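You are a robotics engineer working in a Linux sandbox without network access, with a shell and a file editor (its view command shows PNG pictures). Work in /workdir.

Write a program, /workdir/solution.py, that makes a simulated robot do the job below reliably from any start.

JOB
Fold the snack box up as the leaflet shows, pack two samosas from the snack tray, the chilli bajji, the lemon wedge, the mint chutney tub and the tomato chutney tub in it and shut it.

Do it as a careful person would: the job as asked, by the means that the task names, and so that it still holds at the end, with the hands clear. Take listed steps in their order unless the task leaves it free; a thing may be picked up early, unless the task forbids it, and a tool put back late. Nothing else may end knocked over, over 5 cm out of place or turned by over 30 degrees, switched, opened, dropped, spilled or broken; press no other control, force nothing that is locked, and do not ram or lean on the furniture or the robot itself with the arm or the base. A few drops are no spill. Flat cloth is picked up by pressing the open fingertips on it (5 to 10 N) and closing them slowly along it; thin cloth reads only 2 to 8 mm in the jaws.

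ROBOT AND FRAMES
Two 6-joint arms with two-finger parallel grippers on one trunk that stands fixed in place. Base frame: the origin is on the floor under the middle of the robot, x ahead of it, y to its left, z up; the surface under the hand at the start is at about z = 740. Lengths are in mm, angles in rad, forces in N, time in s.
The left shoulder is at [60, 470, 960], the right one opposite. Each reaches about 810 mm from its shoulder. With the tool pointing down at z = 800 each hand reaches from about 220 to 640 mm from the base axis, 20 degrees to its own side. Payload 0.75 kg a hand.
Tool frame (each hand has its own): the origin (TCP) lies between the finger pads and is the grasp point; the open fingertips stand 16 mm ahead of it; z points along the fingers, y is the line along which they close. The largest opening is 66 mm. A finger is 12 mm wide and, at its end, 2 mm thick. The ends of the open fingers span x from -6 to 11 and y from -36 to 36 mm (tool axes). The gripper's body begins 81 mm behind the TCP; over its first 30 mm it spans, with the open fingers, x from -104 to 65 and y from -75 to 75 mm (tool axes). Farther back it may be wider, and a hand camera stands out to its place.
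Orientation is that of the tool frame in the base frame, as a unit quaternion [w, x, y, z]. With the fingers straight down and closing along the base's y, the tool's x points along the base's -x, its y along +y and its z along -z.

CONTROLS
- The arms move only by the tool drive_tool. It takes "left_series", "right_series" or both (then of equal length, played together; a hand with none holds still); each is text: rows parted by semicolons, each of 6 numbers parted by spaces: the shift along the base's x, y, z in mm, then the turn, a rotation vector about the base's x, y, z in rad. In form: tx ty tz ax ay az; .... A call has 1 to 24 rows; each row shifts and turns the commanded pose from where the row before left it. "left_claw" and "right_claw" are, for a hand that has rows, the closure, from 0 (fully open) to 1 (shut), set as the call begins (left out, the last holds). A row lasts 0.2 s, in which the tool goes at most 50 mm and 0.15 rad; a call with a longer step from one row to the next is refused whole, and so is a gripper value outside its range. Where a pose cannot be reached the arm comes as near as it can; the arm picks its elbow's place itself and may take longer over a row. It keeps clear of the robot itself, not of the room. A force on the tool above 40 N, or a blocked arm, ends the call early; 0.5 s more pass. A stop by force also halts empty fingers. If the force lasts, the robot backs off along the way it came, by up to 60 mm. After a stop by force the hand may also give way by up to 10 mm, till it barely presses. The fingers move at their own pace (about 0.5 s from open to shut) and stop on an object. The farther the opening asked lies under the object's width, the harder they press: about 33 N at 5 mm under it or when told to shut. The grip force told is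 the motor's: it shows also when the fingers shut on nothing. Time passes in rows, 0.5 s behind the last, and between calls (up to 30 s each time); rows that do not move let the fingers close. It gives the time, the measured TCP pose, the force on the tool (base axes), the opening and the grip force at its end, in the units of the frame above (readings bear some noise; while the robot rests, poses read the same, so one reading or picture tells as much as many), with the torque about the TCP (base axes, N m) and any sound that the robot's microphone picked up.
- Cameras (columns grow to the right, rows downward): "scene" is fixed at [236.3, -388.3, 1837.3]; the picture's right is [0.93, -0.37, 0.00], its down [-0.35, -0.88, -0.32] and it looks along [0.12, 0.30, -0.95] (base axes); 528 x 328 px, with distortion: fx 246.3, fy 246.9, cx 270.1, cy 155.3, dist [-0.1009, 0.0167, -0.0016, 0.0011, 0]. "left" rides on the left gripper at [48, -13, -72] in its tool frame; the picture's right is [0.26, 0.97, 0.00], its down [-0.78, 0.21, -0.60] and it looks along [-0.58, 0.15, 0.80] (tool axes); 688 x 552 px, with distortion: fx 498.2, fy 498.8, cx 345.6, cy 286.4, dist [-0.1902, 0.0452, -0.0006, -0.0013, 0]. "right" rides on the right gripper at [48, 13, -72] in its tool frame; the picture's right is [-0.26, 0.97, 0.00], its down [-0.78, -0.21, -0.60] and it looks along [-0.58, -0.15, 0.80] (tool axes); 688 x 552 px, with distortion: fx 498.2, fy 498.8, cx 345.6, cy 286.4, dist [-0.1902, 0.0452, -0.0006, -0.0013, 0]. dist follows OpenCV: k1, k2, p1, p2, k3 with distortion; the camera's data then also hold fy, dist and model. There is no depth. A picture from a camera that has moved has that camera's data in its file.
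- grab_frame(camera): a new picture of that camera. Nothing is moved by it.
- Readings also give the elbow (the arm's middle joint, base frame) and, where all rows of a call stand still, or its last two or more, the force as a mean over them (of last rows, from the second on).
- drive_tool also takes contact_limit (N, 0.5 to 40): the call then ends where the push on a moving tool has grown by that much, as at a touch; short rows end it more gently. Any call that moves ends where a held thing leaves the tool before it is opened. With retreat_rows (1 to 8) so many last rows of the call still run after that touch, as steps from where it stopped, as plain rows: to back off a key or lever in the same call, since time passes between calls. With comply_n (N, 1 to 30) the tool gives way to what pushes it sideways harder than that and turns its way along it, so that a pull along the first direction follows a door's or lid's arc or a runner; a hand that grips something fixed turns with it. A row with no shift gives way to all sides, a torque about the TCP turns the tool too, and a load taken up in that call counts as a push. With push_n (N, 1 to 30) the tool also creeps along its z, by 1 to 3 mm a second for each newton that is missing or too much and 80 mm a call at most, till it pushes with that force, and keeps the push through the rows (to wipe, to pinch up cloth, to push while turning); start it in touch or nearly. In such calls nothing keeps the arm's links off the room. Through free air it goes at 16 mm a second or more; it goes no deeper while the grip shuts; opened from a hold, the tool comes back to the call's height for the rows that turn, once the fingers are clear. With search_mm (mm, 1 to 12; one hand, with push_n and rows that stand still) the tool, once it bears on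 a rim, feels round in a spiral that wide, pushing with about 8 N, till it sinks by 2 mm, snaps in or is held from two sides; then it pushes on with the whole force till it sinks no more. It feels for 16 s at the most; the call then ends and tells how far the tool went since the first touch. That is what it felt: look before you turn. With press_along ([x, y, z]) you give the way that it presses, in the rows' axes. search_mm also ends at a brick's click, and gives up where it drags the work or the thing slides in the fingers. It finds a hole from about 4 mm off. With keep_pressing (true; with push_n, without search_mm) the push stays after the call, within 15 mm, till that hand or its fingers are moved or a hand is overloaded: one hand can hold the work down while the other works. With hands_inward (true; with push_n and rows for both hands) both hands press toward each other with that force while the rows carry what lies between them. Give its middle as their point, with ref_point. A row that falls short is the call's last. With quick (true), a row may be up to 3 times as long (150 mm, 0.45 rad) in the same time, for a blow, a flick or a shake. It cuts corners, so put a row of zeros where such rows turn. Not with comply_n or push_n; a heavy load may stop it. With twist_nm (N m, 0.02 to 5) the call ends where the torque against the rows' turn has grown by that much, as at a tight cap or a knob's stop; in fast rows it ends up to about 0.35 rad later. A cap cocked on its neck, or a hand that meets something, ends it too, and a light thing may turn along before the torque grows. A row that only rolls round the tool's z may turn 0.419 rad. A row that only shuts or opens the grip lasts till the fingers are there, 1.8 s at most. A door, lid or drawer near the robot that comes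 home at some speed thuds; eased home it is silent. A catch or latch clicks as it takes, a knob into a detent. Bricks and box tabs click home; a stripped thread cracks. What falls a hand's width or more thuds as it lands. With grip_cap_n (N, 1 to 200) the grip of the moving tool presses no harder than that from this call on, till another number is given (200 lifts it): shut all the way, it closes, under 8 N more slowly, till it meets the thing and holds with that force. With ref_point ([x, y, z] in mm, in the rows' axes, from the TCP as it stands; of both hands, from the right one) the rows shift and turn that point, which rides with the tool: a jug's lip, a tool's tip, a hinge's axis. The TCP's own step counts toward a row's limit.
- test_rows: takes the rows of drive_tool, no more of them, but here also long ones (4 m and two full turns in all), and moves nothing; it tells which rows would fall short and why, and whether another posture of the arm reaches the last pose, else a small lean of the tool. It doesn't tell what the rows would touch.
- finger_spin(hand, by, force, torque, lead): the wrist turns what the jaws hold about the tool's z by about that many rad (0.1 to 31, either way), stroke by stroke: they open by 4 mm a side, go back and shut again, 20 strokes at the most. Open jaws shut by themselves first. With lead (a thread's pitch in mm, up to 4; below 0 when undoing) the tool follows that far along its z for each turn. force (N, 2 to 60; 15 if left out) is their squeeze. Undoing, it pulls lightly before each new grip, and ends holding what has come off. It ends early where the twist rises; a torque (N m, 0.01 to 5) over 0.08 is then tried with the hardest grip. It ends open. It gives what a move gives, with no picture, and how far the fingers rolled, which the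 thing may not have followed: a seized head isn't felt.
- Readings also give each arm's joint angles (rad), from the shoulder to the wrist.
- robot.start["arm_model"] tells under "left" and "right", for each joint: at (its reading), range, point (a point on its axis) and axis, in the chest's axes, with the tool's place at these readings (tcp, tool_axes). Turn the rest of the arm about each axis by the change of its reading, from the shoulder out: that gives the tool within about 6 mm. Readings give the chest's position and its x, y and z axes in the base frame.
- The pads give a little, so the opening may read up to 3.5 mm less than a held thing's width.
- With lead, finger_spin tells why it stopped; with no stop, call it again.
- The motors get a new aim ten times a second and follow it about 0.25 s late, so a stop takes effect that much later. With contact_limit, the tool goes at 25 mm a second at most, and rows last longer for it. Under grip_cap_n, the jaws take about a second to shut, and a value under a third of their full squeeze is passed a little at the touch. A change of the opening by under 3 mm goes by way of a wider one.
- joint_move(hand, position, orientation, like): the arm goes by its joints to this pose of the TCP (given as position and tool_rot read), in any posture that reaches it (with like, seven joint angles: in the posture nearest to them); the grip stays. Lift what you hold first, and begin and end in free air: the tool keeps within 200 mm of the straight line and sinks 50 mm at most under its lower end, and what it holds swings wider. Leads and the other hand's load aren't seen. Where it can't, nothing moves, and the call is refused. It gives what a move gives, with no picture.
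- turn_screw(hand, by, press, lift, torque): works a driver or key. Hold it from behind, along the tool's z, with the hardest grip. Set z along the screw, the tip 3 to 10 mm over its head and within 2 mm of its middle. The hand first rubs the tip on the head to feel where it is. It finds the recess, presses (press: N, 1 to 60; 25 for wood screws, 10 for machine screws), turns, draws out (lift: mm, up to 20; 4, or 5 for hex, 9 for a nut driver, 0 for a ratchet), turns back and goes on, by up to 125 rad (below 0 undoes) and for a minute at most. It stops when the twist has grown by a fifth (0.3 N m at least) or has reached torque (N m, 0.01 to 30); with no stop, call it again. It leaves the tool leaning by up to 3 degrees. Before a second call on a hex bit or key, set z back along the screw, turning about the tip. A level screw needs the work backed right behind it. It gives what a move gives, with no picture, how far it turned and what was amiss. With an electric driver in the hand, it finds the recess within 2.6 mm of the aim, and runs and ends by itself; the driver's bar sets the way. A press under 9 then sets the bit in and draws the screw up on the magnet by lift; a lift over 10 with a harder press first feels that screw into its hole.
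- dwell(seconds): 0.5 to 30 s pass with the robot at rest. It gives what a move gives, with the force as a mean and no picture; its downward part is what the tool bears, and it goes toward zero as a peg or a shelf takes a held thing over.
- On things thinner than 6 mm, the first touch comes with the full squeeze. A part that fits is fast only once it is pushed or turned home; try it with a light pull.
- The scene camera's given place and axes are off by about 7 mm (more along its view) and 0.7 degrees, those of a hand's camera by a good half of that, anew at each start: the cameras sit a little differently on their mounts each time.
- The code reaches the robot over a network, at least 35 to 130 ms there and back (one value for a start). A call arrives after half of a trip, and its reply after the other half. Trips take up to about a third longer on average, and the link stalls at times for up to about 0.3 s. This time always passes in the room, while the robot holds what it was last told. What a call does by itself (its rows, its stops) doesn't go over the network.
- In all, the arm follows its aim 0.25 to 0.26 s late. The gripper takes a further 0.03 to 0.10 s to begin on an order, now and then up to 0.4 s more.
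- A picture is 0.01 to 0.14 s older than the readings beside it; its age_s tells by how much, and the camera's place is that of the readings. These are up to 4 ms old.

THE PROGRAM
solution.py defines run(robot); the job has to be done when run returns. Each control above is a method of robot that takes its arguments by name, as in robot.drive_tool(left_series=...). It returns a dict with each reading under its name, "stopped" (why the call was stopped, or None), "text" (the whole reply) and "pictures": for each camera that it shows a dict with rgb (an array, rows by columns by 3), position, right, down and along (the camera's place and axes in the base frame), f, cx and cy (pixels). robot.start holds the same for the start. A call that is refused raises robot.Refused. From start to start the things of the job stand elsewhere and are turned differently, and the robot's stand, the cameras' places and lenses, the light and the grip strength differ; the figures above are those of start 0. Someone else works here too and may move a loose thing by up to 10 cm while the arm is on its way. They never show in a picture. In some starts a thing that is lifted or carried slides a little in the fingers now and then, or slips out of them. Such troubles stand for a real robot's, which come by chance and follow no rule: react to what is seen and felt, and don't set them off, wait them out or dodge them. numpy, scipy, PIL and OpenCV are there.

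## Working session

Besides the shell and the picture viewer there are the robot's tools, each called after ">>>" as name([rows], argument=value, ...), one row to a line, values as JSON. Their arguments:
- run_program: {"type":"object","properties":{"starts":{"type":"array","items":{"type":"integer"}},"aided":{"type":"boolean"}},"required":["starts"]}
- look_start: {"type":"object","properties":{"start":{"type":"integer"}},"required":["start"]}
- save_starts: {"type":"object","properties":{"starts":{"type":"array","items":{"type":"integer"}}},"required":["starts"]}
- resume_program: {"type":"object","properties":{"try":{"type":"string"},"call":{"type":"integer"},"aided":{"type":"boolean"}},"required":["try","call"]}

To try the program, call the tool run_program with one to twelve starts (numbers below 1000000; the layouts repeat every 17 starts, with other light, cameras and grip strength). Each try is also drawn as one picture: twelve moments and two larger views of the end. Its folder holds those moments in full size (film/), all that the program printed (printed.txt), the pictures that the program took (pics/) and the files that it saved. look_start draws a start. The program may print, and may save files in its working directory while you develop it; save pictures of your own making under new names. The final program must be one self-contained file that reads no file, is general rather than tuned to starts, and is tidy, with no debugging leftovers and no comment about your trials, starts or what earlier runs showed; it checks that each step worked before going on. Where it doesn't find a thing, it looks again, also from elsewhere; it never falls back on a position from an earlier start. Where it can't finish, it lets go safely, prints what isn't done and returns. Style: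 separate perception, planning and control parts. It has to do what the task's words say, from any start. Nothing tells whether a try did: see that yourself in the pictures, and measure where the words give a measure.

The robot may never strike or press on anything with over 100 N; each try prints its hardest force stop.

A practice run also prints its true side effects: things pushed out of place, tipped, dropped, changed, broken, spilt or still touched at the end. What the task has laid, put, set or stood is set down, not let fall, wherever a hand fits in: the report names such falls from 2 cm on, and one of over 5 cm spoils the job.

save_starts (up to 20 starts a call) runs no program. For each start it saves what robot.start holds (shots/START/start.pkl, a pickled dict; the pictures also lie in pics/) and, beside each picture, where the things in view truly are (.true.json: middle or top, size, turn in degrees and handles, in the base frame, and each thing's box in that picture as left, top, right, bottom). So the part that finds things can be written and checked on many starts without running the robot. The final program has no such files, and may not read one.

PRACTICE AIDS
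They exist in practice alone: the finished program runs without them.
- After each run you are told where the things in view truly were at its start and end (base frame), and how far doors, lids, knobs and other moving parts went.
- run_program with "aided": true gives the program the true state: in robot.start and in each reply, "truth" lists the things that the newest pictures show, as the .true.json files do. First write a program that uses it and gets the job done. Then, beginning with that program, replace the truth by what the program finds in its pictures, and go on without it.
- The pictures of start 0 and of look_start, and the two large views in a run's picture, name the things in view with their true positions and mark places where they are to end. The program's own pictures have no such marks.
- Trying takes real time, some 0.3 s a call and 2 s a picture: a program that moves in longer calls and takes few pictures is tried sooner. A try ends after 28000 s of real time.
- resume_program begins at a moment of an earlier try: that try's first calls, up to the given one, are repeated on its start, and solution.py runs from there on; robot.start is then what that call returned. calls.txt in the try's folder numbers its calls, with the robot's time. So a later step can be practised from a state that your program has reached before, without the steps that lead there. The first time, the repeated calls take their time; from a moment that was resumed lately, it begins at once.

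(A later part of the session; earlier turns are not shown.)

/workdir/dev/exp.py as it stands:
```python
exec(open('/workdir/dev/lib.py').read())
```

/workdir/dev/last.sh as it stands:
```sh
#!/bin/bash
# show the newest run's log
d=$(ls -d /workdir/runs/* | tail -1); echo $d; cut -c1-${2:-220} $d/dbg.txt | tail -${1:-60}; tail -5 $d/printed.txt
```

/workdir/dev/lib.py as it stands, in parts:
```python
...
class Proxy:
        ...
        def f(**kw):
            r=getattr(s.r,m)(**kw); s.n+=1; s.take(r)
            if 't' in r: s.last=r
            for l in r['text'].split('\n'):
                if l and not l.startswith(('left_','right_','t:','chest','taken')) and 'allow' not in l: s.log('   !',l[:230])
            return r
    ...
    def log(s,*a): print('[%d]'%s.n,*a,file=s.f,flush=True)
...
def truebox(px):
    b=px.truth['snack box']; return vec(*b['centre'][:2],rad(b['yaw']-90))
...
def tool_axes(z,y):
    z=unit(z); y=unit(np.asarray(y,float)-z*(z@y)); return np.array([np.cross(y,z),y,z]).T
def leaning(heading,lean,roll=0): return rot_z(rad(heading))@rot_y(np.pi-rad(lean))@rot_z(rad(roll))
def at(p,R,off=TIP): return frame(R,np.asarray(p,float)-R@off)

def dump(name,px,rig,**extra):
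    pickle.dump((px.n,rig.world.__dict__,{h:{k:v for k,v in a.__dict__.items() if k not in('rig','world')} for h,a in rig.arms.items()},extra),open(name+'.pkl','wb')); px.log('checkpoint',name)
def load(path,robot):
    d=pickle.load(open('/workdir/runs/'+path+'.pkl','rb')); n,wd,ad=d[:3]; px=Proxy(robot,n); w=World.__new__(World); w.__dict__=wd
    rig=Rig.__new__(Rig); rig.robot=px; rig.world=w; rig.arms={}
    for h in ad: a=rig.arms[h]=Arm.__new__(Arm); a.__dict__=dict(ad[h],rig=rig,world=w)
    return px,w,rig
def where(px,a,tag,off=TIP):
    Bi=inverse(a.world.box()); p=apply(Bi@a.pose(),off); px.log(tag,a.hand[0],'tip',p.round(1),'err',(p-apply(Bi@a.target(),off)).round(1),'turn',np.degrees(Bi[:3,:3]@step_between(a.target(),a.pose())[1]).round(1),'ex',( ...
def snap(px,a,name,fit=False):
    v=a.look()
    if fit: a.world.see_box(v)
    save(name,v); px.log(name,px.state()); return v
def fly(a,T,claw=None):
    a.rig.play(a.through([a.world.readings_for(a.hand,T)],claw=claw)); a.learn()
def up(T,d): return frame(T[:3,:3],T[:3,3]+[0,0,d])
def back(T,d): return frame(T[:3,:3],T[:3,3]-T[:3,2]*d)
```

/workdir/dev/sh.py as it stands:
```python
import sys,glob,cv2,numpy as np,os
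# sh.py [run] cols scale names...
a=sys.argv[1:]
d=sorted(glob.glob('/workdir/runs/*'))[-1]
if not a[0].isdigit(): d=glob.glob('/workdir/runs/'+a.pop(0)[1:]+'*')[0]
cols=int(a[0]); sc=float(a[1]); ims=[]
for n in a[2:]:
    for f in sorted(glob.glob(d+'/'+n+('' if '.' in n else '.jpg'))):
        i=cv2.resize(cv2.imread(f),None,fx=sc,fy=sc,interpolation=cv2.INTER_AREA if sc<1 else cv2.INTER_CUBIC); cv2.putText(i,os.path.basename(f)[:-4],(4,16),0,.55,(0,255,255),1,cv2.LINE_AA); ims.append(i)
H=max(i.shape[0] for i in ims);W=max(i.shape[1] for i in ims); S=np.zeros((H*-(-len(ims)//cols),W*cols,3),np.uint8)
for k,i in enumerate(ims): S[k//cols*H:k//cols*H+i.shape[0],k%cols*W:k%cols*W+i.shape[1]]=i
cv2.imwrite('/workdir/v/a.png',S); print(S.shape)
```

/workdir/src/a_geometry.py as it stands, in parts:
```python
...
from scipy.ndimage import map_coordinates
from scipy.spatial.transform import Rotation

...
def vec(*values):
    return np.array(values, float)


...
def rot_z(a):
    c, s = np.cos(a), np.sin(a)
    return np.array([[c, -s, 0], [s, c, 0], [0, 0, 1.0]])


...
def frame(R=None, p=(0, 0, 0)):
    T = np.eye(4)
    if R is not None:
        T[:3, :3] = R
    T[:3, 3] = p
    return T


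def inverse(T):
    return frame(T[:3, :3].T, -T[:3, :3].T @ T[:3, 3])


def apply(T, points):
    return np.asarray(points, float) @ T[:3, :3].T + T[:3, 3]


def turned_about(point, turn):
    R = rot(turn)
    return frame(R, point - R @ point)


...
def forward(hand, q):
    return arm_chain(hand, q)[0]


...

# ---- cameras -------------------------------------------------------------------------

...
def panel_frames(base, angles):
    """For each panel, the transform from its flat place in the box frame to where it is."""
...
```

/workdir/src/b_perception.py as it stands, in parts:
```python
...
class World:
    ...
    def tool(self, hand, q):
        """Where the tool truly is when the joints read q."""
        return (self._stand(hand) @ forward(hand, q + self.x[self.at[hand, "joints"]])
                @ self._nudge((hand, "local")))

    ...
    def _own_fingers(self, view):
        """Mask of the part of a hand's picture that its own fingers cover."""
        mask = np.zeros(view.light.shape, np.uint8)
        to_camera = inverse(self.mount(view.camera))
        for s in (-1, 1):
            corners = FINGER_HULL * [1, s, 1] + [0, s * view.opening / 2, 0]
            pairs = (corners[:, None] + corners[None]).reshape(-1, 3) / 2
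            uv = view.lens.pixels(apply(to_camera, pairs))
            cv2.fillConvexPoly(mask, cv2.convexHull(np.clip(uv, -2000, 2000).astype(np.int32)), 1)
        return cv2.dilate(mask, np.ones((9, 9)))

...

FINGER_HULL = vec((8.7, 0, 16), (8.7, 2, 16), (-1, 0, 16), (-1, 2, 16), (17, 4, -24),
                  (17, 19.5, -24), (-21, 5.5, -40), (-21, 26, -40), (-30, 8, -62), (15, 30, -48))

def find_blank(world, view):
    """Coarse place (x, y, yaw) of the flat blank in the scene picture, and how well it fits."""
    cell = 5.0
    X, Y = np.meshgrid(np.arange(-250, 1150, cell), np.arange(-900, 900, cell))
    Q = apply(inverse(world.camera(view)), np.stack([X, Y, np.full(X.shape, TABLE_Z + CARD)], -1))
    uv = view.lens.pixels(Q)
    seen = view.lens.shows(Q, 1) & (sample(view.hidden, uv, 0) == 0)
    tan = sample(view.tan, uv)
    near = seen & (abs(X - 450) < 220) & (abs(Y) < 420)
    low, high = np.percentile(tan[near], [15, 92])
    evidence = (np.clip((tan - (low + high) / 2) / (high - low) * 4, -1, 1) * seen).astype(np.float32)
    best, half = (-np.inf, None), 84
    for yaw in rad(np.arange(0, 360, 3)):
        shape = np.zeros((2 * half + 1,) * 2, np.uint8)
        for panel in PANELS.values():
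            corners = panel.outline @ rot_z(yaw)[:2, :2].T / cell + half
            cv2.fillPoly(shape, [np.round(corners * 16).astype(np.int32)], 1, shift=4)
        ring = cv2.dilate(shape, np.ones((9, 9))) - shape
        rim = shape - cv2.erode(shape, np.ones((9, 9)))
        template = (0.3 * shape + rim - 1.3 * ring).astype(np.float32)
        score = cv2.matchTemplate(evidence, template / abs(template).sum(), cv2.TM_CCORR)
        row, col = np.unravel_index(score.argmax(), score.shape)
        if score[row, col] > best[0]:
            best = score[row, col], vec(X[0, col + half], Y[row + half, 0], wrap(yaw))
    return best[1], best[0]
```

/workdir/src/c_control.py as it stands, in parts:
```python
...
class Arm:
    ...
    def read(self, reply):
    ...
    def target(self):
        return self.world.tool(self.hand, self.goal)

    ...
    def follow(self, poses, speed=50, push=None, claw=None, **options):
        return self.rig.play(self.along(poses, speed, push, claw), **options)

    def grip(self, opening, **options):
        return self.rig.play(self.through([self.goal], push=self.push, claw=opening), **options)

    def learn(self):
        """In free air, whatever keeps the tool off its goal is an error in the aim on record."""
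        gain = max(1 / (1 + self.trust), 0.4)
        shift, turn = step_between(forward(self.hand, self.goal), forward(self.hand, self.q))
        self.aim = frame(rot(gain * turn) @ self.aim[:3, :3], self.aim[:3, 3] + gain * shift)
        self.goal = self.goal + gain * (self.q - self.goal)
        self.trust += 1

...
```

```bash
cd /workdir; dev/last.sh; python3 dev/sh.py 3 .6 s2 t0 t1 f0 f1
```

```text
/workdir/runs/020_start8
[30] lift20 r tip [ -0.3 128.2  85.1] err [-0.3 -2.2  1.5] turn [-1.  -0.2  0.5] ex [-1.4 -7.7 -2. ] w 66.0 sq 0.1
[31] s1 box [428.0, 32.0, 774.0] 177.0 tilt 20 | Rside=4.5 Lside=19.5 front=2.3
[32] lift37 r tip [-19.6  57.1 142.5] err [-19.6 -39.2  -3.8] turn [-2.4  1.  -3.2] ex [-0.3  0.9 -0.5] w 66.0 sq 0.0
[33] s2 box [422.0, 32.0, 745.0] 177.0 tilt 2 | Lside=2.4 front=0.4 Lbackear=0.2 Rside=0.4 back=0.4
[35] t0 box [422.0, 32.0, 745.0] 177.0 tilt 2 | Lside=2.4 Rside=0.4 front=0.4 Rfrontear=-0.4 Lbackear=0.2
[37] t1 box [422.0, 32.0, 745.0] 177.0 tilt 2 | Lside=2.4 Rside=0.4 front=0.4 Rfrontear=-0.4 Lbackear=0.2
[37] checkpoint up
[37] 16.080436556433924 [ 1.46  0.99  1.48 -1.55  0.97  0.91] [ 1.17  0.67  1.26 -0.07  0.94 -0.35] [[ 0.18 -0.46  0.87]
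 [-0.98  0.02  0.22]
 [-0.12 -0.89 -0.44]]
[38]    ! right hand out of reach, approached as far as the arm can: row 11 (row 11: the arm would meet the robot's body; short by 9.0 mm and 0.052 rad)
    return self.rig.play(self.along(poses, speed, push, claw), **options)
           ~~~~~~~~~~~~~^^^^^^^^^^^^^^^^^^^^^^^^^^^^^^^^^^^^^^^^^^^^^^^^^
  File "/workdir/src/c_control.py", line 180, in play
    raise Trouble("an arm was held up (%s)" % (reply["stopped"] or "out of reach"))
<run_path>.Trouble: an arm was held up (out of reach)
(331, 1239, 3)
```

```bash
cd /workdir; cat >> dev/lib.py <<'E'
def fork(C,W,s,lead,lean,flip,opening=None):
    "C: crease frame (x axis, y out, z normal; origin mid-thickness). returns pose, opening"
    z=-vec(0,np.cos(lead),np.sin(lead)); n=vec(0,-np.sin(lead),np.cos(lead))
    w=max((W-s)*(np.sin(lead)-0.098*np.cos(lead))+CARD*np.cos(lead),CARD)
    R=rot(n*lean)@tool_axes(z,n*flip)
    return C@at(vec(0,s,CARD/2)-n*w/2+n*((opening or w)-w)/2,R),w
def crease(F,name,along):
    p=PANELS[name]; return F[name]@frame(np.array([p.axis,p.out,EZ]).T,p.pivot+p.axis*along)
E
cat > solution.py <<'E'
exec(open('/workdir/dev/exp.py').read())
def run(robot):
    px,w,rig=load('020_start8/up',robot); L,R=rig.arms['left'],rig.arms['right']; B=w.box()
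    Fb=lambda *f:B[:3,:3]@vec(*f); X=-45; psi=rad(18)
    def C(tilt,bend=0): return crease(panel_frames(B@turned_about(PANELS['side-'].pivot,EX*rad(tilt)),{'side+':rad(bend)}),'side+',X)
    T,op=fork(C(25),48.3,8,rad(20),psi,-1); Rt=T[:3,:3]; off=vec(3.5,33,16)
    def S(tilt,under,depth):
        p=apply(C(tilt),[0,48.3-under,-CARD/2-depth]); return at(p,Rt,off)
    px.log(Rt, apply(inverse(B)@S(0,0,0),off), apply(inverse(B)@S(0,0,0),off*[1,-1,1]))
    A=up(S(0,-12,0),3.5)
    R.follow([up(R.target(),20),up(A,50)],120,claw=66); R.learn(); R.follow([A],50); R.learn(); where(px,R,'out',off); snap(px,R,'a0')
    R.follow([up(S(0,8,0),3)],30); where(px,R,'under',off); snap(px,R,'a1')
    R.follow([S(8,12,8),S(20,20,8),S(30,25,5),S(36,28,3)],60,push=[Fb(0,-.5,1),Fb(0,-1,2),Fb(0,-1.5,2),Fb(0,-1.5,2)]); where(px,R,'top',off); snap(px,R,'a2')
    R.follow([fork(C(25),48.3,8,rad(20),psi,-1,66)[0]],50,push=Fb(0,-.4,.8)); snap(px,R,'a3')
    R.follow([fork(C(25),48.3,8,rad(20),psi,-1,40)[0]],50,push=Fb(0,-.4,.8),claw=40)
    R.follow([T],50,push=Fb(0,-.4,.8),claw=op-1); where(px,R,'fork'); snap(px,R,'a4')
    L.follow([L.target()],50); L.follow([up(L.target(),60)],80); fly(L,frame(leaning(0,0),[330,330,950])); snap(px,R,'a5'); dump('fork',px,rig)
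    G=lambda tilt,a,o=None:fork(C(tilt,a-tilt),48.3,8,rad(20),psi,-1,o)[0]; dn=vec(0,0,-4)
    R.follow([G(15,28),G(5,35),G(0,45)],50,push=[dn*.2,dn*.6,dn]); where(px,R,'45'); snap(px,R,'b0')
    a0=45
    for k,a in enumerate([70,95,112]):
        R.follow([G(0,b) for b in np.linspace(a0,a,5)],40,push=dn); where(px,R,'at%d'%a); snap(px,R,'b%d'%(k+1))
        R.follow([G(0,b) for b in np.linspace(a,a-20,4)],40,push=dn*.5); a0=a-20
        R.grip(op+20); snap(px,R,'c%d'%(k+1)); 
        if k<2: R.grip(op-1)
    R.follow([back(R.target(),80)],80); px.dwell(seconds=30); snap(px,R,'d'); dump('near',px,rig)
E
```

```text
(no output)
```

>>> resume_program(try="020_start8", call=37, aided=true)

```text
start 8: the program crashed; ended at 79 s after 1 calls; force stops 0; side effects: snack box left side is still touched; picture: runs/021_start8/film.png
truly, at the start (base frame, mm): snack box middle [422.0, 31.0, 741.0], turned 177.0 degrees; samosa middle [569.0, 425.0, 762.0], turned 92.0 degrees; snack box inside top [422.0, 29.0, 743.0], turned 177.0 degrees; samosa middle [505.0, 446.0, 762.0], turned 152.0 degrees; chilli bajji middle [412.0, 405.0, 756.0], turned -178.0 degrees; lemon wedge middle [405.0, 462.0, 755.0], turned -168.0 degrees; mint chutney tub middle [642.0, -427.0, 755.0], turned 151.0 degrees; tomato chutney tub middle [315.0, -388.0, 755.0], turned 179.0 degrees; snack box right back ear middle [295.0, -83.0, 741.0], turned to 0.0 degrees (shut 90.0, open 0.0); snack box back wall middle [415.0, -90.0, 741.0], turned to -0.0 degrees (shut 90.0, open 0.0); snack box right lid wing middle [298.0, -203.0, 741.0], turned to 0.0 degrees (shut 90.0, open 0.0); snack box lid middle [409.0, -205.0, 741.0], turned to 0.0 degrees (shut 90.0, open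 0.0); snack box right side middle [301.0, 37.0, 741.0], turned to 0.0 degrees (shut 90.0, open 0.0); snack box left back ear middle [536.0, -96.0, 741.0], turned to 0.0 degrees (shut 90.0, open 0.0); snack box left lid wing middle [520.0, -214.0, 741.0], turned to 0.0 degrees (shut 90.0, open 0.0); snack box left side middle [542.0, 24.0, 741.0], turned to 0.0 degrees (shut 90.0, open 0.0)
truly, at the end (base frame, mm): snack box middle [422.0, 32.0, 745.0], turned 177.0 degrees; samosa middle [569.0, 425.0, 762.0], turned 92.0 degrees; snack box inside top [421.0, 30.0, 747.0], turned 177.0 degrees; samosa middle [505.0, 446.0, 762.0], turned 152.0 degrees; chilli bajji middle [412.0, 405.0, 756.0], turned -178.0 degrees; lemon wedge middle [405.0, 462.0, 755.0], turned -168.0 degrees; mint chutney tub middle [642.0, -427.0, 755.0], turned 151.0 degrees; tomato chutney tub middle [315.0, -388.0, 755.0], turned 179.0 degrees; snack box left side middle [542.0, 26.0, 741.0], turned to 2.4 degrees (shut 90.0, open 0.0); snack box left front ear middle [548.0, 148.0, 742.0], turned to 0.1 degrees (shut 90.0, open 0.0); snack box right side middle [301.0, 38.0, 751.0], turned to 0.4 degrees (shut 90.0, open 0.0); snack box front wall middle [428.0, 153.0, 746.0], turned to 0.4 degrees (shut 90.0, open 0.0); snack box wall top middle [429.0, 180.0, 746.0], turned to -0.0 degrees (shut 90.0, open 0.0); snack box left back ear middle [535.0, -94.0, 742.0], turned to 0.2 degrees (shut 90.0, open 0.0); snack box inner wall middle [431.0, 207.0, 746.0], turned to -0.0 degrees (shut 90.0, open 0.0); snack box back wall middle [415.0, -89.0, 746.0], turned to 0.4 degrees (shut 90.0, open 0.0)
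truly, parts that move: snack box right back ear turns from 90 (shut) to 0 (open) degrees: 0 at the start, 0 to 0 on the way, 0 at the end; snack box back wall turns from 90 (shut) to 0 (open) degrees: -0 at the start, -0 to 0.4 on the way, 0.4 at the end; snack box right lid wing turns from 90 (shut) to 0 (open) degrees: 0 at the start, 0 to 0 on the way, 0 at the end; snack box lid turns from 90 (shut) to 0 (open) degrees: 0 at the start, 0 to 0 on the way, 0 at the end; snack box right side turns from 90 (shut) to 0 (open) degrees: 0 at the start, 0 to 4.5 on the way, 0.4 at the end; snack box left back ear turns from 90 (shut) to 0 (open) degrees: 0 at the start, 0 to 0.2 on the way, 0.2 at the end; snack box left lid wing turns from 90 (shut) to 0 (open) degrees: 0 at the start, 0 to 0 on the way, 0 at the end; snack box left side turns from 90 (shut) to 0 (open) degrees: 0 at the start, 0 to 19.5 on the way, 2.4 at the end
Traceback (most recent call last):
  File "solution.py", line 11, in run
    R.follow([up(R.target(),20),up(A,50)],120,claw=66); R.learn(); R.follow([A],50); R.learn(); where(px,R,'out',off); snap(px,R,'a0')
    ~~~~~~~~^^^^^^^^^^^^^^^^^^^^^^^^^^^^^^^^^^^^^^^^^^
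  File "/workdir/src/c_control.py", line 117, in follow
    return self.rig.play(self.along(poses, speed, push, claw), **options)
           ~~~~~~~~~~~~~^^^^^^^^^^^^^^^^^^^^^^^^^^^^^^^^^^^^^^^^^^^^^^^^^
  File "/workdir/src/c_control.py", line 180, in play
    raise Trouble("an arm was held up (%s)" % (reply["stopped"] or "out of reach"))
<run_path>.Trouble: an arm was held up (out of reach)
```

```bash
cd /workdir; dev/last.sh; python3 dev/sh.py 4 .45 'a?' 'b?' 'c3' d
```

```text
/workdir/runs/021_start8
[37] [[ 0.17 -0.71  0.69]
 [-0.96  0.04  0.27]
 [-0.22 -0.71 -0.67]] [-45.  144.9  -0. ] [-45.    98.23  46.67]
[38]    ! right hand out of reach, approached as far as the arm can: row 10 (row 10: the arm would meet the robot's body; short by 3.0 mm and 0.017 rad)
    return self.rig.play(self.along(poses, speed, push, claw), **options)
           ~~~~~~~~~~~~~^^^^^^^^^^^^^^^^^^^^^^^^^^^^^^^^^^^^^^^^^^^^^^^^^
  File "/workdir/src/c_control.py", line 180, in play
    raise Trouble("an arm was held up (%s)" % (reply["stopped"] or "out of reach"))
<run_path>.Trouble: an arm was held up (out of reach)Traceback (most recent call last):
  File "/workdir/dev/sh.py", line 10, in <module>
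    H=max(i.shape[0] for i in ims);W=max(i.shape[1] for i in ims); S=np.zeros((H*-(-len(ims)//cols),W*cols,3),np.uint8)
ValueError: max() iterable argument is empty
```

```bash
cd /workdir; cat dev/top.py; python3 dev/top.py
```

```text
exec(open('/workdir/dev/lib.py').read())
ims=[];c=4.5
for k in range(17):
    st=pickle.load(open('/workdir/shots/%d/start.pkl'%k,'rb')); p=st['pictures']['scene']; L=Lens(p); C=given_camera_pose(p)
    Y,X=np.meshgrid(np.arange(720,-720,-c),np.arange(960,60,-c)); uv=L.pixels(apply(inverse(C),np.stack([X,Y,0*X+742],-1))).astype(np.float32)
    im=cv2.remap((255*(p['rgb']/255.)**.7).astype(np.uint8),uv[...,0],uv[...,1],cv2.INTER_LINEAR); px=lambda x,y:(int((720-y)/c),int((960-x)/c))
    for x in(185,400,600): cv2.line(im,px(x,720),px(x,-720),(255,255,0),1)
    cv2.line(im,px(60,0),px(960,0),(255,255,0),1)
    things={}
    for f in glob.glob('/workdir/shots/%d/**/*.true.json'%k,recursive=True)+glob.glob('/workdir/pics/*start%d_*.true.json'%k):
        t=json.load(open(f)); t=t['things'] if isinstance(t,dict) else t
        for a in t: things[a['name']]=a
    for n,a in things.items():
        if 'tub' in n: cv2.circle(im,px(*a['centre'][:2]),6,(255,0,255),1)
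    cv2.putText(im,str(k),(3,15),0,.6,(0,255,255),2); ims.append(im)
sheet(ims,4)
```

View /workdir/v/a.png

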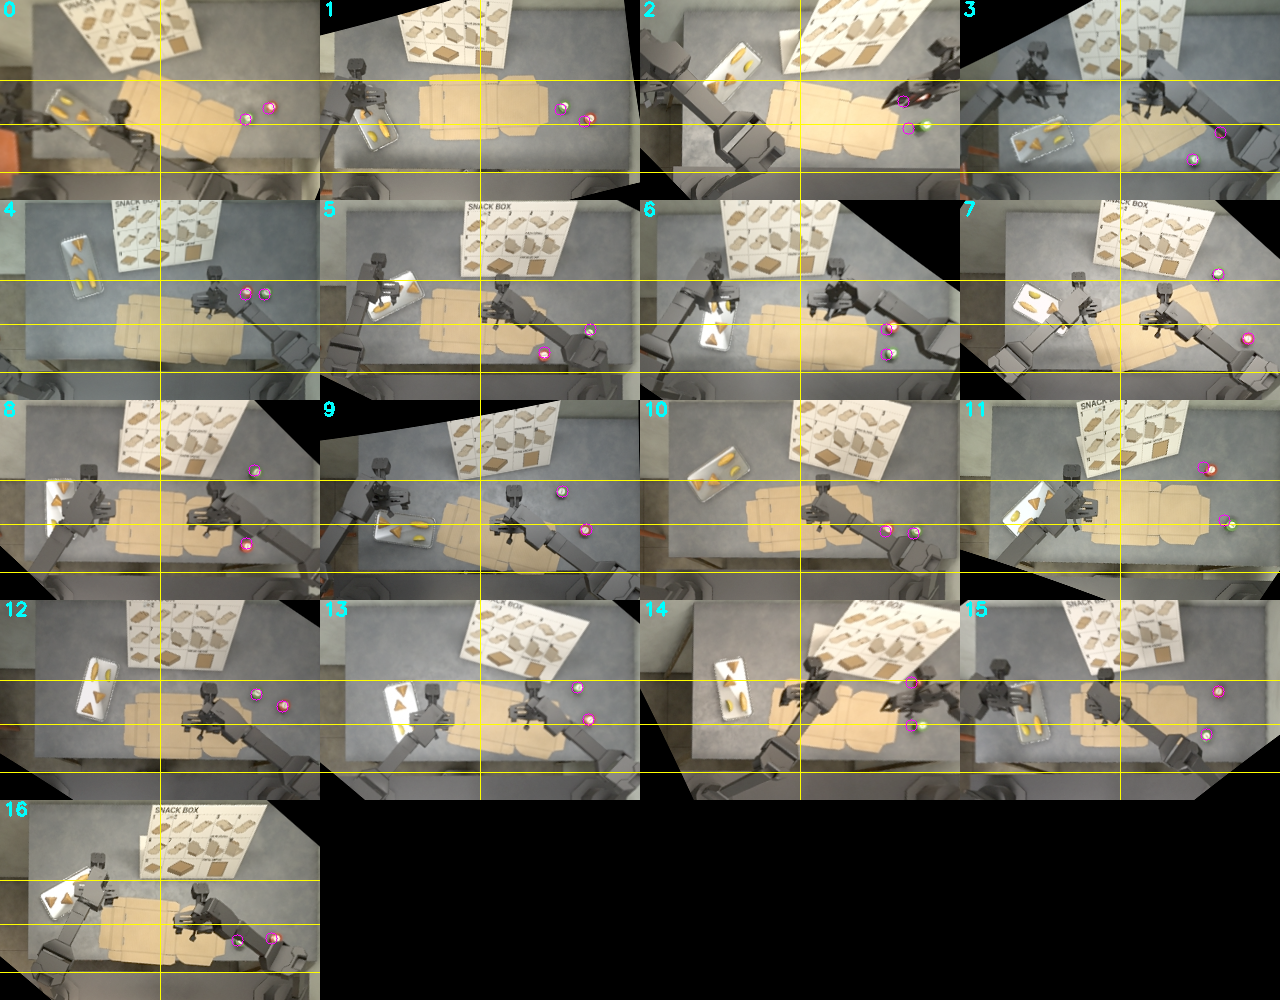

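```bash
cd /workdir; python3 - <<'E'
s=open('src/a_geometry.py').read()
s=s.replace("from scipy.spatial.transform import Rotation","from scipy.spatial import ConvexHull\nfrom scipy.spatial.transform import Rotation")
new='''# ---- hands ---------------------------------------------------------------------------

def block(x, y, z):
    return np.array([(a, b, c) for a in x for b in y for c in z], float)


FINGER = vec((8.7, 0, 16), (8.7, 2, 16), (-1, 0, 16), (-1, 2, 16), (17, 4, -24), (17, 19.5, -24),
             (-21, 5.5, -40), (-21, 26, -40), (-30, 8, -62), (15, 30, -48))
CARRIAGE = block((-25, 25), (6, 32), (-72, -46))
PALM = [block((-19, 19), (-75, 75), (-95, -72)), block((-37, 31), (-40, 40), (-95, -72)),
        block((-65, 20), (-22, 22), (-135, -95)), block((-116, -65), (-24, 24), (-135, -93)),
        block((20, 65), (-24, 24), (-92, -66)), block((-32, 32), (-32, 32), (-225, -130))]
HULLS = [ConvexHull(piece).equations for piece in [FINGER, CARRIAGE] + PALM]
Q_LOW = vec(-3.0, -1.75, 0.14, -2.9, 0.25, -3.0)
Q_HIGH = vec(3.0, 1.17, 3.0, 2.9, 2.1, 3.0)


def hand_corners(opening):
    jaw = np.vstack([FINGER, CARRIAGE]) + [0, opening / 2, 0]
    return np.vstack([jaw, jaw * [1, -1, 1]] + PALM)


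def hand_distances(T, opening, points):
    """Distances, a little short near corners, from points to the fingers and to the rest."""
    local = apply(inverse(T), points)
    jaw = np.c_[local[:, 0], abs(local[:, 1]) - opening / 2, local[:, 2]]
    gaps = [((jaw if i < 2 else local) @ hull[:, :3].T + hull[:, 3]).max(1)
            for i, hull in enumerate(HULLS)]
    return gaps[0], np.min(gaps[1:], 0)


def body_clearance(T, opening):
    """How far the hand stays from the space that the robot keeps free round its own base."""
    corners = apply(T, hand_corners(opening))
    return np.maximum(corners[:, 0] - 185, corners[:, 2] - 828).min()


# ---- cameras'''
s=s.replace("# ---- cameras",new,1)
open('src/a_geometry.py','w').write(s)
s=open('src/b_perception.py').read()
a=s.index('FINGER_HULL = vec'); b=s.index('def find_blank')
s=(s[:a]+s[b:]).replace('FINGER_HULL','FINGER')
open('src/b_perception.py','w').write(s)
s=open('dev/lib.py').read()
s+='''
class Dry:
    "offline stand-in: checks reach and keep-out only"
    Refused=Exception
    def __init__(s): s.start={'text':''}; s.rows=0
    def dwell(s,**k): return {'text':''}
def dry():
    global snap,dump,where
    snap=lambda *a,**k:None; dump=lambda *a,**k:None; where=lambda *a,**k:None
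    Proxy.log=lambda s,*a:print(*a); Arm.learn=lambda s:None
    def play(rig,*moves,**o):
        for m in moves:
            a=m.arm
            if m.claw is not None: a.opening=m.claw
            Ts=[a.world.tool(a.hand,q) for q in m.states[:,:6]]; Q=m.states[:,:6]
            lim=np.minimum(Q-Q_LOW,Q_HIGH-Q).min(0); body=min(body_clearance(forward(a.hand,q),a.opening) for q in Q); low=min(apply(T,hand_corners(a.opening))[:,2].min() for T in Ts)-740
            import inspect; ln=[f.lineno for f in inspect.stack() if f.function=='run'][0]
            print('line',ln,a.hand[0],'rows %d'%m.cost[-1],'q',Q[-1],'body %.0f low %.0f'%(body,low),'<<<< LIMIT' if lim.min()<0 else '','<<<< BODY' if body<4 else '','<<<< TABLE' if low<-1 else '')
            a.goal=a.q=Q[-1]; a.push=m.states[-1,6:]
    Rig.play=play
    os.chdir('/tmp'); run(Dry())
'''
open('dev/lib.py','w').write(s)
E
cat > dev/dry.sh <<'E'
cd /workdir; python3 -c "exec(open('solution.py').read()); dry()" 2>&1 | tail -${1:-50}
E
chmod +x dev/dry.sh; dev/dry.sh
```

```text
[[ 0.17 -0.71  0.69]
 [-0.96  0.04  0.27]
 [-0.22 -0.71 -0.67]] [-45.  144.9  -0. ] [-45.    98.23  46.67]
line 11 r rows 8 q [ 1.42  0.57  1.82 -1.31  0.69  0.76] body -9 low 51  <<<< BODY 
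line 11 r rows 5 q [ 1.42  0.69  1.81 -1.44  0.67  0.93] body -39 low 1  <<<< BODY 
line 12 r rows 3 q [ 1.37  0.7   1.8  -1.47  0.64  0.91] body -39 low 0  <<<< BODY 
line 13 r rows 11 q [ 1.23  0.45  1.72 -1.14  0.64  0.37] body -28 low 0  <<<< BODY 
line 14 r rows 4 q [ 1.27  0.54  1.76 -1.28  0.62  0.58] body 32 low 76   
line 15 r rows 1 q [ 1.29  0.55  1.78 -1.3   0.62  0.63] body 23 low 76   
line 16 r rows 1 q [ 1.31  0.57  1.79 -1.33  0.63  0.68] body 13 low 77   
line 17 l rows 8 q [0.58 0.93 1.26 0.78 0.55 1.66] body 257 low 3   
line 17 l rows 3 q [0.58 0.81 1.27 0.68 0.63 1.78] body 256 low 3   
line 17 l rows 14 q [ 0.48 -0.11  2.07  0.01  1.11  0.45] body 143 low 63   
line 19 r rows 8 q [ 1.22  0.68  1.73 -0.86  0.37  0.34] body -14 low 1  <<<< BODY 
line 22 r rows 7 q [ 1.03  0.71  1.57  0.24  0.57 -0.71] body -2 low 1  <<<< BODY 
line 23 r rows 6 q [ 1.18  0.67  1.71 -0.59  0.36  0.07] body 6 low 2   
line 24 r rows 0 q [ 1.18  0.67  1.71 -0.59  0.36  0.07] body 6 low -1   <<<< TABLE
line 25 r rows 0 q [ 1.18  0.67  1.71 -0.59  0.36  0.07] body 6 low 2   
line 22 r rows 13 q [ 0.88  0.88  1.29  0.6   1.03 -0.93] body 6 low 2   
line 23 r rows 6 q [ 1.    0.73  1.52  0.35  0.66 -0.8 ] body 54 low 7   
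line 24 r rows 0 q [ 1.    0.73  1.52  0.35  0.66 -0.8 ] body 54 low 7   
line 25 r rows 0 q [ 1.    0.73  1.52  0.35  0.66 -0.8 ] body 54 low 8   
line 22 r rows 11 q [ 0.8   1.06  1.03  0.75  1.35 -0.91] body 54 low 6   
line 23 r rows 6 q [ 0.89  0.85  1.33  0.57  0.97 -0.93] body 83 low 6   
line 24 r rows 0 q [ 0.89  0.85  1.33  0.57  0.97 -0.93] body 83 low 3   
line 26 r rows 5 q [ 0.82  0.71  1.32  0.52  1.13 -0.9 ] body 83 low 3   
```

```bash
cd /workdir; cat > solution.py <<'E'
exec(open('/workdir/dev/exp.py').read())
def run(robot):
    px,w,rig=load('020_start8/up',robot); L,R=rig.arms['left'],rig.arms['right']; B=w.box()
    Fb=lambda *f:B[:3,:3]@vec(*f); X=-45; psi=rad(15)
    def C(tilt,bend=0): return crease(panel_frames(B@turned_about(PANELS['side-'].pivot,EX*rad(tilt)),{'side+':rad(bend)}),'side+',X)
    T,op=fork(C(25),48.3,8,rad(20),psi,-1); off=vec(3.5,33,16)
    def S(tilt,under,depth,lean,psi):
        p=apply(C(tilt),[0,48.3-under,-CARD/2-depth]); return at(p,fork(C(0),48,8,rad(90-lean),rad(psi),-1)[0][:3,:3],off)
    A=up(S(0,-7,0,22,0),2.5)
    R.follow([up(R.target(),20),up(A,50)],120,claw=66); R.learn(); R.follow([A],50); R.learn(); where(px,R,'out',off); snap(px,R,'a0')
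    R.follow([up(S(0,4,0,24,0),1.5)],30,push=Fb(0,-2,0)); where(px,R,'under',off); snap(px,R,'a1')
    R.follow([S(8,7,6,32,0),S(20,15,8,42,5),S(30,25,5,45,15),S(36,28,3,45,15)],60,push=[Fb(0,-2,1),Fb(0,-2,2),Fb(0,-2,2),Fb(0,-2,2)]); where(px,R,'top',off); snap(px,R,'a2')
    R.follow([fork(C(25),48.3,8,rad(20),psi,-1,66)[0]],50,push=Fb(0,-.4,.8)); snap(px,R,'a3')
    R.follow([fork(C(25),48.3,8,rad(20),psi,-1,40)[0]],50,push=Fb(0,-.4,.8),claw=40)
    R.follow([T],50,push=Fb(0,-.4,.8),claw=op-1); where(px,R,'fork'); snap(px,R,'a4')
    L.follow([L.target()],50); L.follow([up(L.target(),60)],80); fly(L,frame(leaning(0,0),[330,330,950])); snap(px,R,'a5'); dump('fork',px,rig)
    G=lambda tilt,a,o=None:fork(C(tilt,a-tilt),48.3,8,rad(20),psi,-1,o)[0]; dn=vec(0,0,-4)
    R.follow([G(15,35),G(7,48),G(0,60)],50,push=[dn*.3,dn*.6,dn]); where(px,R,'60'); snap(px,R,'b0')
    a0=60
    for k,a in enumerate([80,98,112]):
        R.follow([G(0,b) for b in np.linspace(a0,a,5)],40,push=dn); where(px,R,'at%d'%a); snap(px,R,'b%d'%(k+1))
        R.follow([G(0,b) for b in np.linspace(a,a-20,4)],40,push=dn*.5); a0=a-20
        R.grip(op+20); snap(px,R,'c%d'%(k+1)); 
        if k<2: R.grip(op-1)
    R.follow([back(R.target(),80)],80); px.dwell(seconds=30); snap(px,R,'d'); dump('near',px,rig)
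E
dev/dry.sh | grep '<<'
```

```text
line 10 r rows 5 q [ 1.27  0.78  1.42 -0.5   0.87  0.02] body 0 low 2  <<<< BODY 
line 11 r rows 1 q [ 1.27  0.79  1.41 -0.55  0.86  0.05] body -1 low 1  <<<< BODY 
line 12 r rows 11 q [ 1.25  0.48  1.67 -1.08  0.71  0.32] body -1 low 1  <<<< BODY 
```

```bash
cd /workdir; sed -i 's/S(0,-7,0,22,0)/S(0,-6,0,19,0)/; s/S(0,4,0,24,0)/S(0,3.5,0,22,0)/; s/S(8,7,6,32,0)/S(8,6,6,29,0)/' solution.py; dev/dry.sh | grep '<<'
```

```text
line 11 r rows 1 q [ 1.25  0.79  1.4  -0.5   0.87  0.  ] body 1 low 1  <<<< BODY 
line 12 r rows 11 q [ 1.25  0.48  1.67 -1.08  0.71  0.32] body 2 low 1  <<<< BODY 
```

>>> resume_program(try="020_start8", call=37, aided=true)

```text
start 8: the program crashed; ended at 112 s after 24 calls; force stops 0; side effects: snack box right side is still touched; picture: runs/022_start8/film.png
truly, at the start (base frame, mm): snack box middle [422.0, 31.0, 741.0], turned 177.0 degrees; samosa middle [569.0, 425.0, 762.0], turned 92.0 degrees; snack box inside top [422.0, 29.0, 743.0], turned 177.0 degrees; samosa middle [505.0, 446.0, 762.0], turned 152.0 degrees; chilli bajji middle [412.0, 405.0, 756.0], turned -178.0 degrees; lemon wedge middle [405.0, 462.0, 755.0], turned -168.0 degrees; mint chutney tub middle [642.0, -427.0, 755.0], turned 151.0 degrees; tomato chutney tub middle [315.0, -388.0, 755.0], turned 179.0 degrees; snack box right back ear middle [295.0, -83.0, 741.0], turned to 0.0 degrees (shut 90.0, open 0.0); snack box back wall middle [415.0, -90.0, 741.0], turned to -0.0 degrees (shut 90.0, open 0.0); snack box right lid wing middle [298.0, -203.0, 741.0], turned to 0.0 degrees (shut 90.0, open 0.0); snack box lid middle [409.0, -205.0, 741.0], turned to 0.0 degrees (shut 90.0, open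 0.0); snack box right side middle [301.0, 37.0, 741.0], turned to 0.0 degrees (shut 90.0, open 0.0); snack box left back ear middle [536.0, -96.0, 741.0], turned to 0.0 degrees (shut 90.0, open 0.0); snack box left lid wing middle [520.0, -214.0, 741.0], turned to 0.0 degrees (shut 90.0, open 0.0); snack box left side middle [542.0, 24.0, 741.0], turned to 0.0 degrees (shut 90.0, open 0.0)
truly, at the end (base frame, mm): snack box middle [427.0, 29.0, 742.0], turned 176.0 degrees; samosa middle [569.0, 425.0, 762.0], turned 92.0 degrees; snack box inside top [427.0, 28.0, 743.0], turned 176.0 degrees; samosa middle [505.0, 446.0, 762.0], turned 152.0 degrees; chilli bajji middle [412.0, 405.0, 756.0], turned -178.0 degrees; lemon wedge middle [405.0, 462.0, 755.0], turned -168.0 degrees; mint chutney tub middle [642.0, -427.0, 755.0], turned 151.0 degrees; tomato chutney tub middle [315.0, -388.0, 755.0], turned 179.0 degrees; snack box right side middle [318.0, 37.0, 763.0], turned to 57.8 degrees (shut 90.0, open 0.0); snack box right back ear middle [309.0, -83.0, 762.0], turned to -0.3 degrees (shut 90.0, open 0.0); snack box back wall middle [418.0, -91.0, 742.0], turned to -0.0 degrees (shut 90.0, open 0.0); snack box right front ear middle [327.0, 159.0, 762.0], turned to -0.4 degrees (shut 90.0, open 0.0); snack box front wall middle [436.0, 150.0, 742.0], turned to 0.4 degrees (shut 90.0, open 0.0); snack box lid middle [410.0, -206.0, 742.0], turned to -0.0 degrees (shut 90.0, open 0.0); snack box wall top middle [438.0, 177.0, 742.0], turned to -0.0 degrees (shut 90.0, open 0.0); snack box left side middle [547.0, 21.0, 748.0], turned to 15.1 degrees (shut 90.0, open 0.0)
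truly, parts that move: snack box right back ear turns from 90 (shut) to 0 (open) degrees: 0 at the start, -0.3 to 0 on the way, -0.3 at the end; snack box back wall turns from 90 (shut) to 0 (open) degrees: -0 at the start, -0 to 11 on the way, -0 at the end; snack box right lid wing turns from 90 (shut) to 0 (open) degrees: 0 at the start, 0 to 0 on the way, 0 at the end; snack box lid turns from 90 (shut) to 0 (open) degrees: 0 at the start, 0 to 1.2 on the way, -0 at the end; snack box right side turns from 90 (shut) to 0 (open) degrees: 0 at the start, 0 to 78.5 on the way, 57.8 at the end; snack box left back ear turns from 90 (shut) to 0 (open) degrees: 0 at the start, 0 to 0.2 on the way, 0.2 at the end; snack box left lid wing turns from 90 (shut) to 0 (open) degrees: 0 at the start, 0 to 0 on the way, 0 at the end; snack box left side turns from 90 (shut) to 0 (open) degrees: 0 at the start, 0 to 35.7 on the way, 15.1 at the end
Traceback (most recent call last):
  File "solution.py", line 24, in run
    if k<2: R.grip(op-1)
            ~~~~~~^^^^^^
  File "/workdir/src/c_control.py", line 120, in grip
    return self.rig.play(self.through([self.goal], push=self.push, claw=opening), **options)
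           ~~~~~~~~~~~~~^^^^^^^^^^^^^^^^^^^^^^^^^^^^^^^^^^^^^^^^^^^^^^^^^^^^^^^^^^^^^^^^^^^^
  File "/workdir/src/c_control.py", line 180, in play
    raise Trouble("an arm was held up (%s)" % (reply["stopped"] or "out of reach"))
<run_path>.Trouble: an arm was held up (stopped in row 1 (right hand): the held thing left the tool; the commanded pose is now the measured one)
```

```bash
cd /workdir; dev/last.sh; python3 dev/sh.py 4 .45 'a?' 'b?' 'c3' d
```

```text
/workdir/runs/022_start8
[39] out r tip [-45.  152.1   3.2] err [-0.   0.7  0.4] turn [ 0.1 -0.  -0. ] ex [ 0.4 -0.4 -0.3] w 66.0 sq 0.1
[40] a0 box [422.0, 32.0, 745.0] 177.0 tilt 2 | Rside=0.4 Lside=2.4 Rbackear=-0.3 front=0.4 back=0.4 Lbackear=0.2
[41] under r tip [-46.5 140.8   0.6] err [-1.5 -0.6 -0.9] turn [ 0.2  0.1 -0.1] ex [ 0.  -1.7  1.4] w 66.0 sq 0.0
[42] a1 box [421.0, 32.0, 745.0] 177.0 tilt 2 | Lside=2.1 Rside=0.4 Rbackear=-0.3 front=0.4 back=0.3 Lbackear=0.2
[43] top r tip [-46.1  76.9 125.3] err [-1.1 -1.9  2. ] turn [-0.3 -0.1 -0.1] ex [ 0.6 -1.9  0.6] w 66.0 sq 0.2
[44] a2 box [440.0, 31.0, 798.0] 177.0 tilt 36 | Lside=35.7 Rside=3.4 Rbackear=-0.3 Lfrontear=0.2 front=3.3 back=11.0 Lbackear=0.2
[46] a3 box [430.0, 31.0, 782.0] 177.0 tilt 25 | Lside=24.7 Rside=3.0 Rbackear=-0.3 Lfrontear=0.2 front=3.3 back=6.3 Lbackear=0.2
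[48] fork r tip [-45.9  88.4  84. ] err [-0.9 -1.3  0.7] turn [-0.3 -0.1  0.2] ex [-1.9  1.   0.6] w 12.4 sq 0.0
[49] a4 box [430.0, 31.0, 782.0] 177.0 tilt 25 | Rside=3.1 Lside=25.0 Rbackear=-0.3 Lfrontear=0.2 front=3.3 back=6.4 Lbackear=0.2
[53] a5 box [433.0, 29.0, 784.0] 178.0 tilt 22 | Rside=4.3 Rbackear=-0.3 back=1.9 Rfrontear=-0.4 front=1.0 lid=1.2
[53] checkpoint fork
[54] 60 r tip [-46.8 104.4   8.5] err [-1.8 -1.2  0.5] turn [-0.3  0.3  0.2] ex [ 1.7 -0.1 -5.9] w 13.3 sq 6.3
[55] b0 box [423.0, 30.0, 741.0] 177.0 tilt 0 | Rside=58.4 Rbackear=-0.3 Rfrontear=-0.4 front=0.8 Lside=15.3
[56] at80 r tip [-46.4 100.8  11.5] err [-1.4 -2.1  0.8] turn [-0.7  0.1  0.3] ex [-0.   0.9 -2.9] w 13.0 sq 5.6
[57] b1 box [423.0, 30.0, 741.0] 177.0 tilt 0 | Rside=78.5 Rbackear=-0.3 Rfrontear=-0.4 front=0.8 Lside=15.3
[60] c1 box [426.0, 30.0, 742.0] 177.0 tilt 0 | Rside=40.8 Rbackear=-0.3 Rfrontear=-0.4 front=0.7 Lside=15.2
[61]    ! stopped in row 1 (right hand): the held thing left the tool; the commanded pose is now the measured one
    return self.rig.play(self.through([self.goal], push=self.push, claw=opening), **options)
           ~~~~~~~~~~~~~^^^^^^^^^^^^^^^^^^^^^^^^^^^^^^^^^^^^^^^^^^^^^^^^^^^^^^^^^^^^^^^^^^^^
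  File "/workdir/src/c_control.py", line 180, in play
    raise Trouble("an arm was held up (%s)" % (reply["stopped"] or "out of reach"))
<run_path>.Trouble: an arm was held up (stopped in row 1 (right hand): the held thing left the tool; the commanded pose is now the measured one)
(496, 1240, 3)
```

View /workdir/v/a.png

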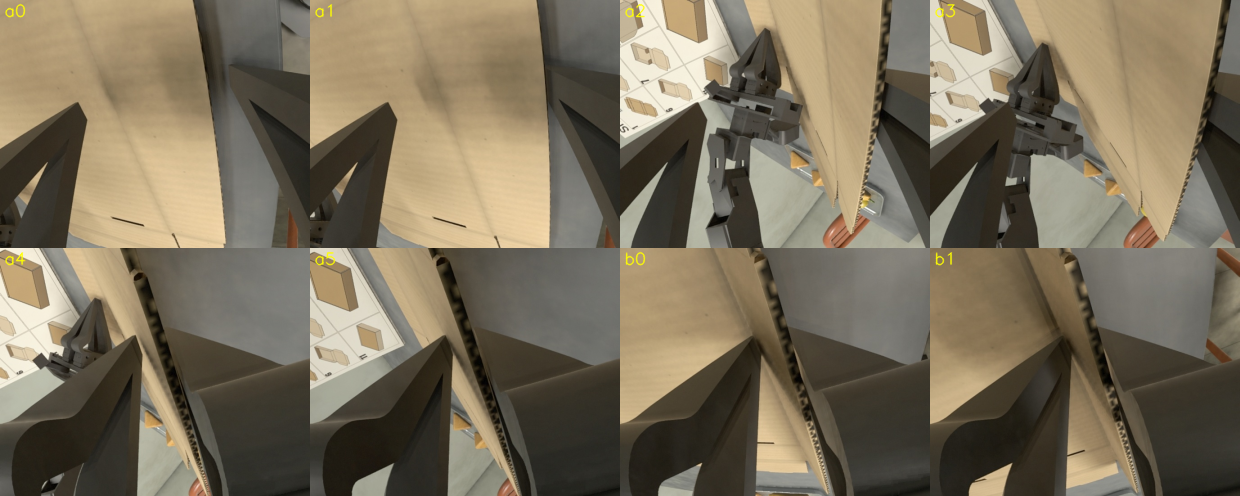

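```bash
cd /workdir; cat > solution.py <<'E'
exec(open('/workdir/dev/exp.py').read())
def run(robot):
    px,w,rig=load('022_start8/fork',robot); L,R=rig.arms['left'],rig.arms['right']; B=w.box(); X=-45; psi=rad(15)
    def C(tilt,bend=0): return crease(panel_frames(B@turned_about(PANELS['side-'].pivot,EX*rad(tilt)),{'side+':rad(bend)}),'side+',X)
    lead=20; dn=vec(0,0,-3)
    G=lambda tilt,a,o=None:fork(C(tilt,a-tilt),48.3,8,rad(lead),psi,-1,o)[0]
    OP=lambda:fork(C(0),48.3,8,rad(lead),psi,-1)[1]
    def go(*a,**k):
        try: R.follow(*a,**k)
        except Trouble as e: px.log(e)
    def bend(a0,a,n=8): go([G(0,b) for b in np.linspace(a0,a,n)],60,push=dn); where(px,R,'at%d'%a); snap(px,R,'b')
    def free(a,to):
        go([G(0,b) for b in np.linspace(a,a-15,3)],60,push=dn*.5)
        go([up(G(0,b,OP()+o),u) for b,o,u in zip(np.linspace(a-15,to,5),[8,16,20,20,20],[2,6,8,8,8])],60,claw=OP()+30); snap(px,R,'c'); 
        return px.truth['snack box right side']['now'] if 'snack box right side' in px.truth else 55
    def take(a):
        nonlocal B
        if px.fresh: B=frame(rot_z(truebox(px)[2]),[*truebox(px)[:2],740])
        go([up(G(0,a,OP()+20),3)],60); go([G(0,a)],40,claw=OP()-1)
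    R.follow([G(15,35),G(7,48),G(0,60)],50,push=[dn*.3,dn*.6,dn])
    bend(60,90); a=free(90,45); take(a)
    bend(a,75); bend(75,90); px.dwell(seconds=30); where(px,R,'held'); a=free(90,45); px.dwell(seconds=20); snap(px,R,'c'); take(a)
    lead=8; take(a); bend(a,112); a=free(112,55); take(a); bend(a,130); a=free(130,68); take(a); dump('near',px,rig)
E
dev/dry.sh | grep '<<'
```

```text
line 23 r rows 1 q [ 1.23  0.69  1.69 -0.85  0.46  0.32] body 1 low 5  <<<< BODY 
line 23 r rows 14 q [ 0.85  0.97  1.13  0.59  1.19 -0.89] body 1 low 5  <<<< BODY 
line 23 r rows 1 q [ 1.23  0.69  1.69 -0.85  0.46  0.32] body 1 low 5  <<<< BODY 
line 23 r rows 18 q [ 0.78  1.2   0.79  0.76  1.54 -0.83] body 1 low 5 <<<< LIMIT <<<< BODY 
line 23 r rows 3 q [ 0.84  1.    1.08  0.62  1.25 -0.89] body 110 low 5 <<<< LIMIT  
line 23 r rows 10 q [ 1.12  0.68  1.6  -0.24  0.5  -0.29] body 33 low -2   <<<< TABLE
line 23 r rows 1 q [ 1.23  0.69  1.69 -0.85  0.46  0.32] body 1 low 5  <<<< BODY 
```

```bash
cd /workdir; sed -i "s/bend(a,130); a=free(130,68)/bend(a,128); a=free(128,68)/" solution.py
```

```text
(no output)
```

>>> resume_program(try="022_start8", call=53, aided=true)

```text
start 8: the program ran to its end; ended at 201 s after 33 calls; force stops 0; side effects: snack box right side is still touched; picture: runs/023_start8/film.png
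truly, at the start (base frame, mm): snack box middle [422.0, 31.0, 741.0], turned 177.0 degrees; samosa middle [569.0, 425.0, 762.0], turned 92.0 degrees; snack box inside top [422.0, 29.0, 743.0], turned 177.0 degrees; samosa middle [505.0, 446.0, 762.0], turned 152.0 degrees; chilli bajji middle [412.0, 405.0, 756.0], turned -178.0 degrees; lemon wedge middle [405.0, 462.0, 755.0], turned -168.0 degrees; mint chutney tub middle [642.0, -427.0, 755.0], turned 151.0 degrees; tomato chutney tub middle [315.0, -388.0, 755.0], turned 179.0 degrees; snack box right back ear middle [295.0, -83.0, 741.0], turned to 0.0 degrees (shut 90.0, open 0.0); snack box back wall middle [415.0, -90.0, 741.0], turned to -0.0 degrees (shut 90.0, open 0.0); snack box right lid wing middle [298.0, -203.0, 741.0], turned to 0.0 degrees (shut 90.0, open 0.0); snack box lid middle [409.0, -205.0, 741.0], turned to 0.0 degrees (shut 90.0, open 0.0); snack box right side middle [301.0, 37.0, 741.0], turned to 0.0 degrees (shut 90.0, open 0.0); snack box left back ear middle [536.0, -96.0, 741.0], turned to 0.0 degrees (shut 90.0, open 0.0); snack box left lid wing middle [520.0, -214.0, 741.0], turned to 0.0 degrees (shut 90.0, open 0.0); snack box left side middle [542.0, 24.0, 741.0], turned to 0.0 degrees (shut 90.0, open 0.0)
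truly, at the end (base frame, mm): snack box middle [555.0, 24.0, 742.0], turned 175.0 degrees; samosa middle [569.0, 425.0, 762.0], turned 92.0 degrees; snack box inside top [555.0, 22.0, 743.0], turned 175.0 degrees; samosa middle [505.0, 446.0, 762.0], turned 152.0 degrees; lemon wedge middle [405.0, 462.0, 755.0], turned -168.0 degrees; mint chutney tub middle [642.0, -427.0, 755.0], turned 151.0 degrees; snack box right side middle [448.0, 33.0, 764.0], turned to 62.7 degrees (shut 90.0, open 0.0); snack box right back ear middle [437.0, -86.0, 763.0], turned to -0.2 degrees (shut 90.0, open 0.0); snack box back wall middle [544.0, -96.0, 742.0], turned to -0.0 degrees (shut 90.0, open 0.0); snack box right front ear middle [458.0, 155.0, 763.0], turned to -0.4 degrees (shut 90.0, open 0.0); snack box right lid wing middle [424.0, -205.0, 742.0], turned to 0.0 degrees (shut 90.0, open 0.0); snack box front wall middle [565.0, 145.0, 742.0], turned to 0.1 degrees (shut 90.0, open 0.0); snack box wall top middle [567.0, 172.0, 742.0], turned to -0.0 degrees (shut 90.0, open 0.0); snack box lid middle [535.0, -211.0, 742.0], turned to 0.0 degrees (shut 90.0, open 0.0); snack box left side middle [674.0, 14.0, 748.0], turned to 15.2 degrees (shut 90.0, open 0.0); snack box inner wall middle [570.0, 199.0, 742.0], turned to -0.0 degrees (shut 90.0, open 0.0)
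truly, parts that move: snack box right back ear turns from 90 (shut) to 0 (open) degrees: 0 at the start, -0.3 to 0 on the way, -0.2 at the end; snack box back wall turns from 90 (shut) to 0 (open) degrees: -0 at the start, -0.5 to 11 on the way, -0 at the end; snack box right lid wing turns from 90 (shut) to 0 (open) degrees: 0 at the start, 0 to 0 on the way, 0 at the end; snack box lid turns from 90 (shut) to 0 (open) degrees: 0 at the start, -0.1 to 1.2 on the way, 0 at the end; snack box right side turns from 90 (shut) to 0 (open) degrees: 0 at the start, 0 to 106.1 on the way, 62.7 at the end; snack box left back ear turns from 90 (shut) to 0 (open) degrees: 0 at the start, 0 to 0.2 on the way, 0.2 at the end; snack box left lid wing turns from 90 (shut) to 0 (open) degrees: 0 at the start, 0 to 0 on the way, 0 at the end; snack box left side turns from 90 (shut) to 0 (open) degrees: 0 at the start, 0 to 35.7 on the way, 15.2 at the end
```

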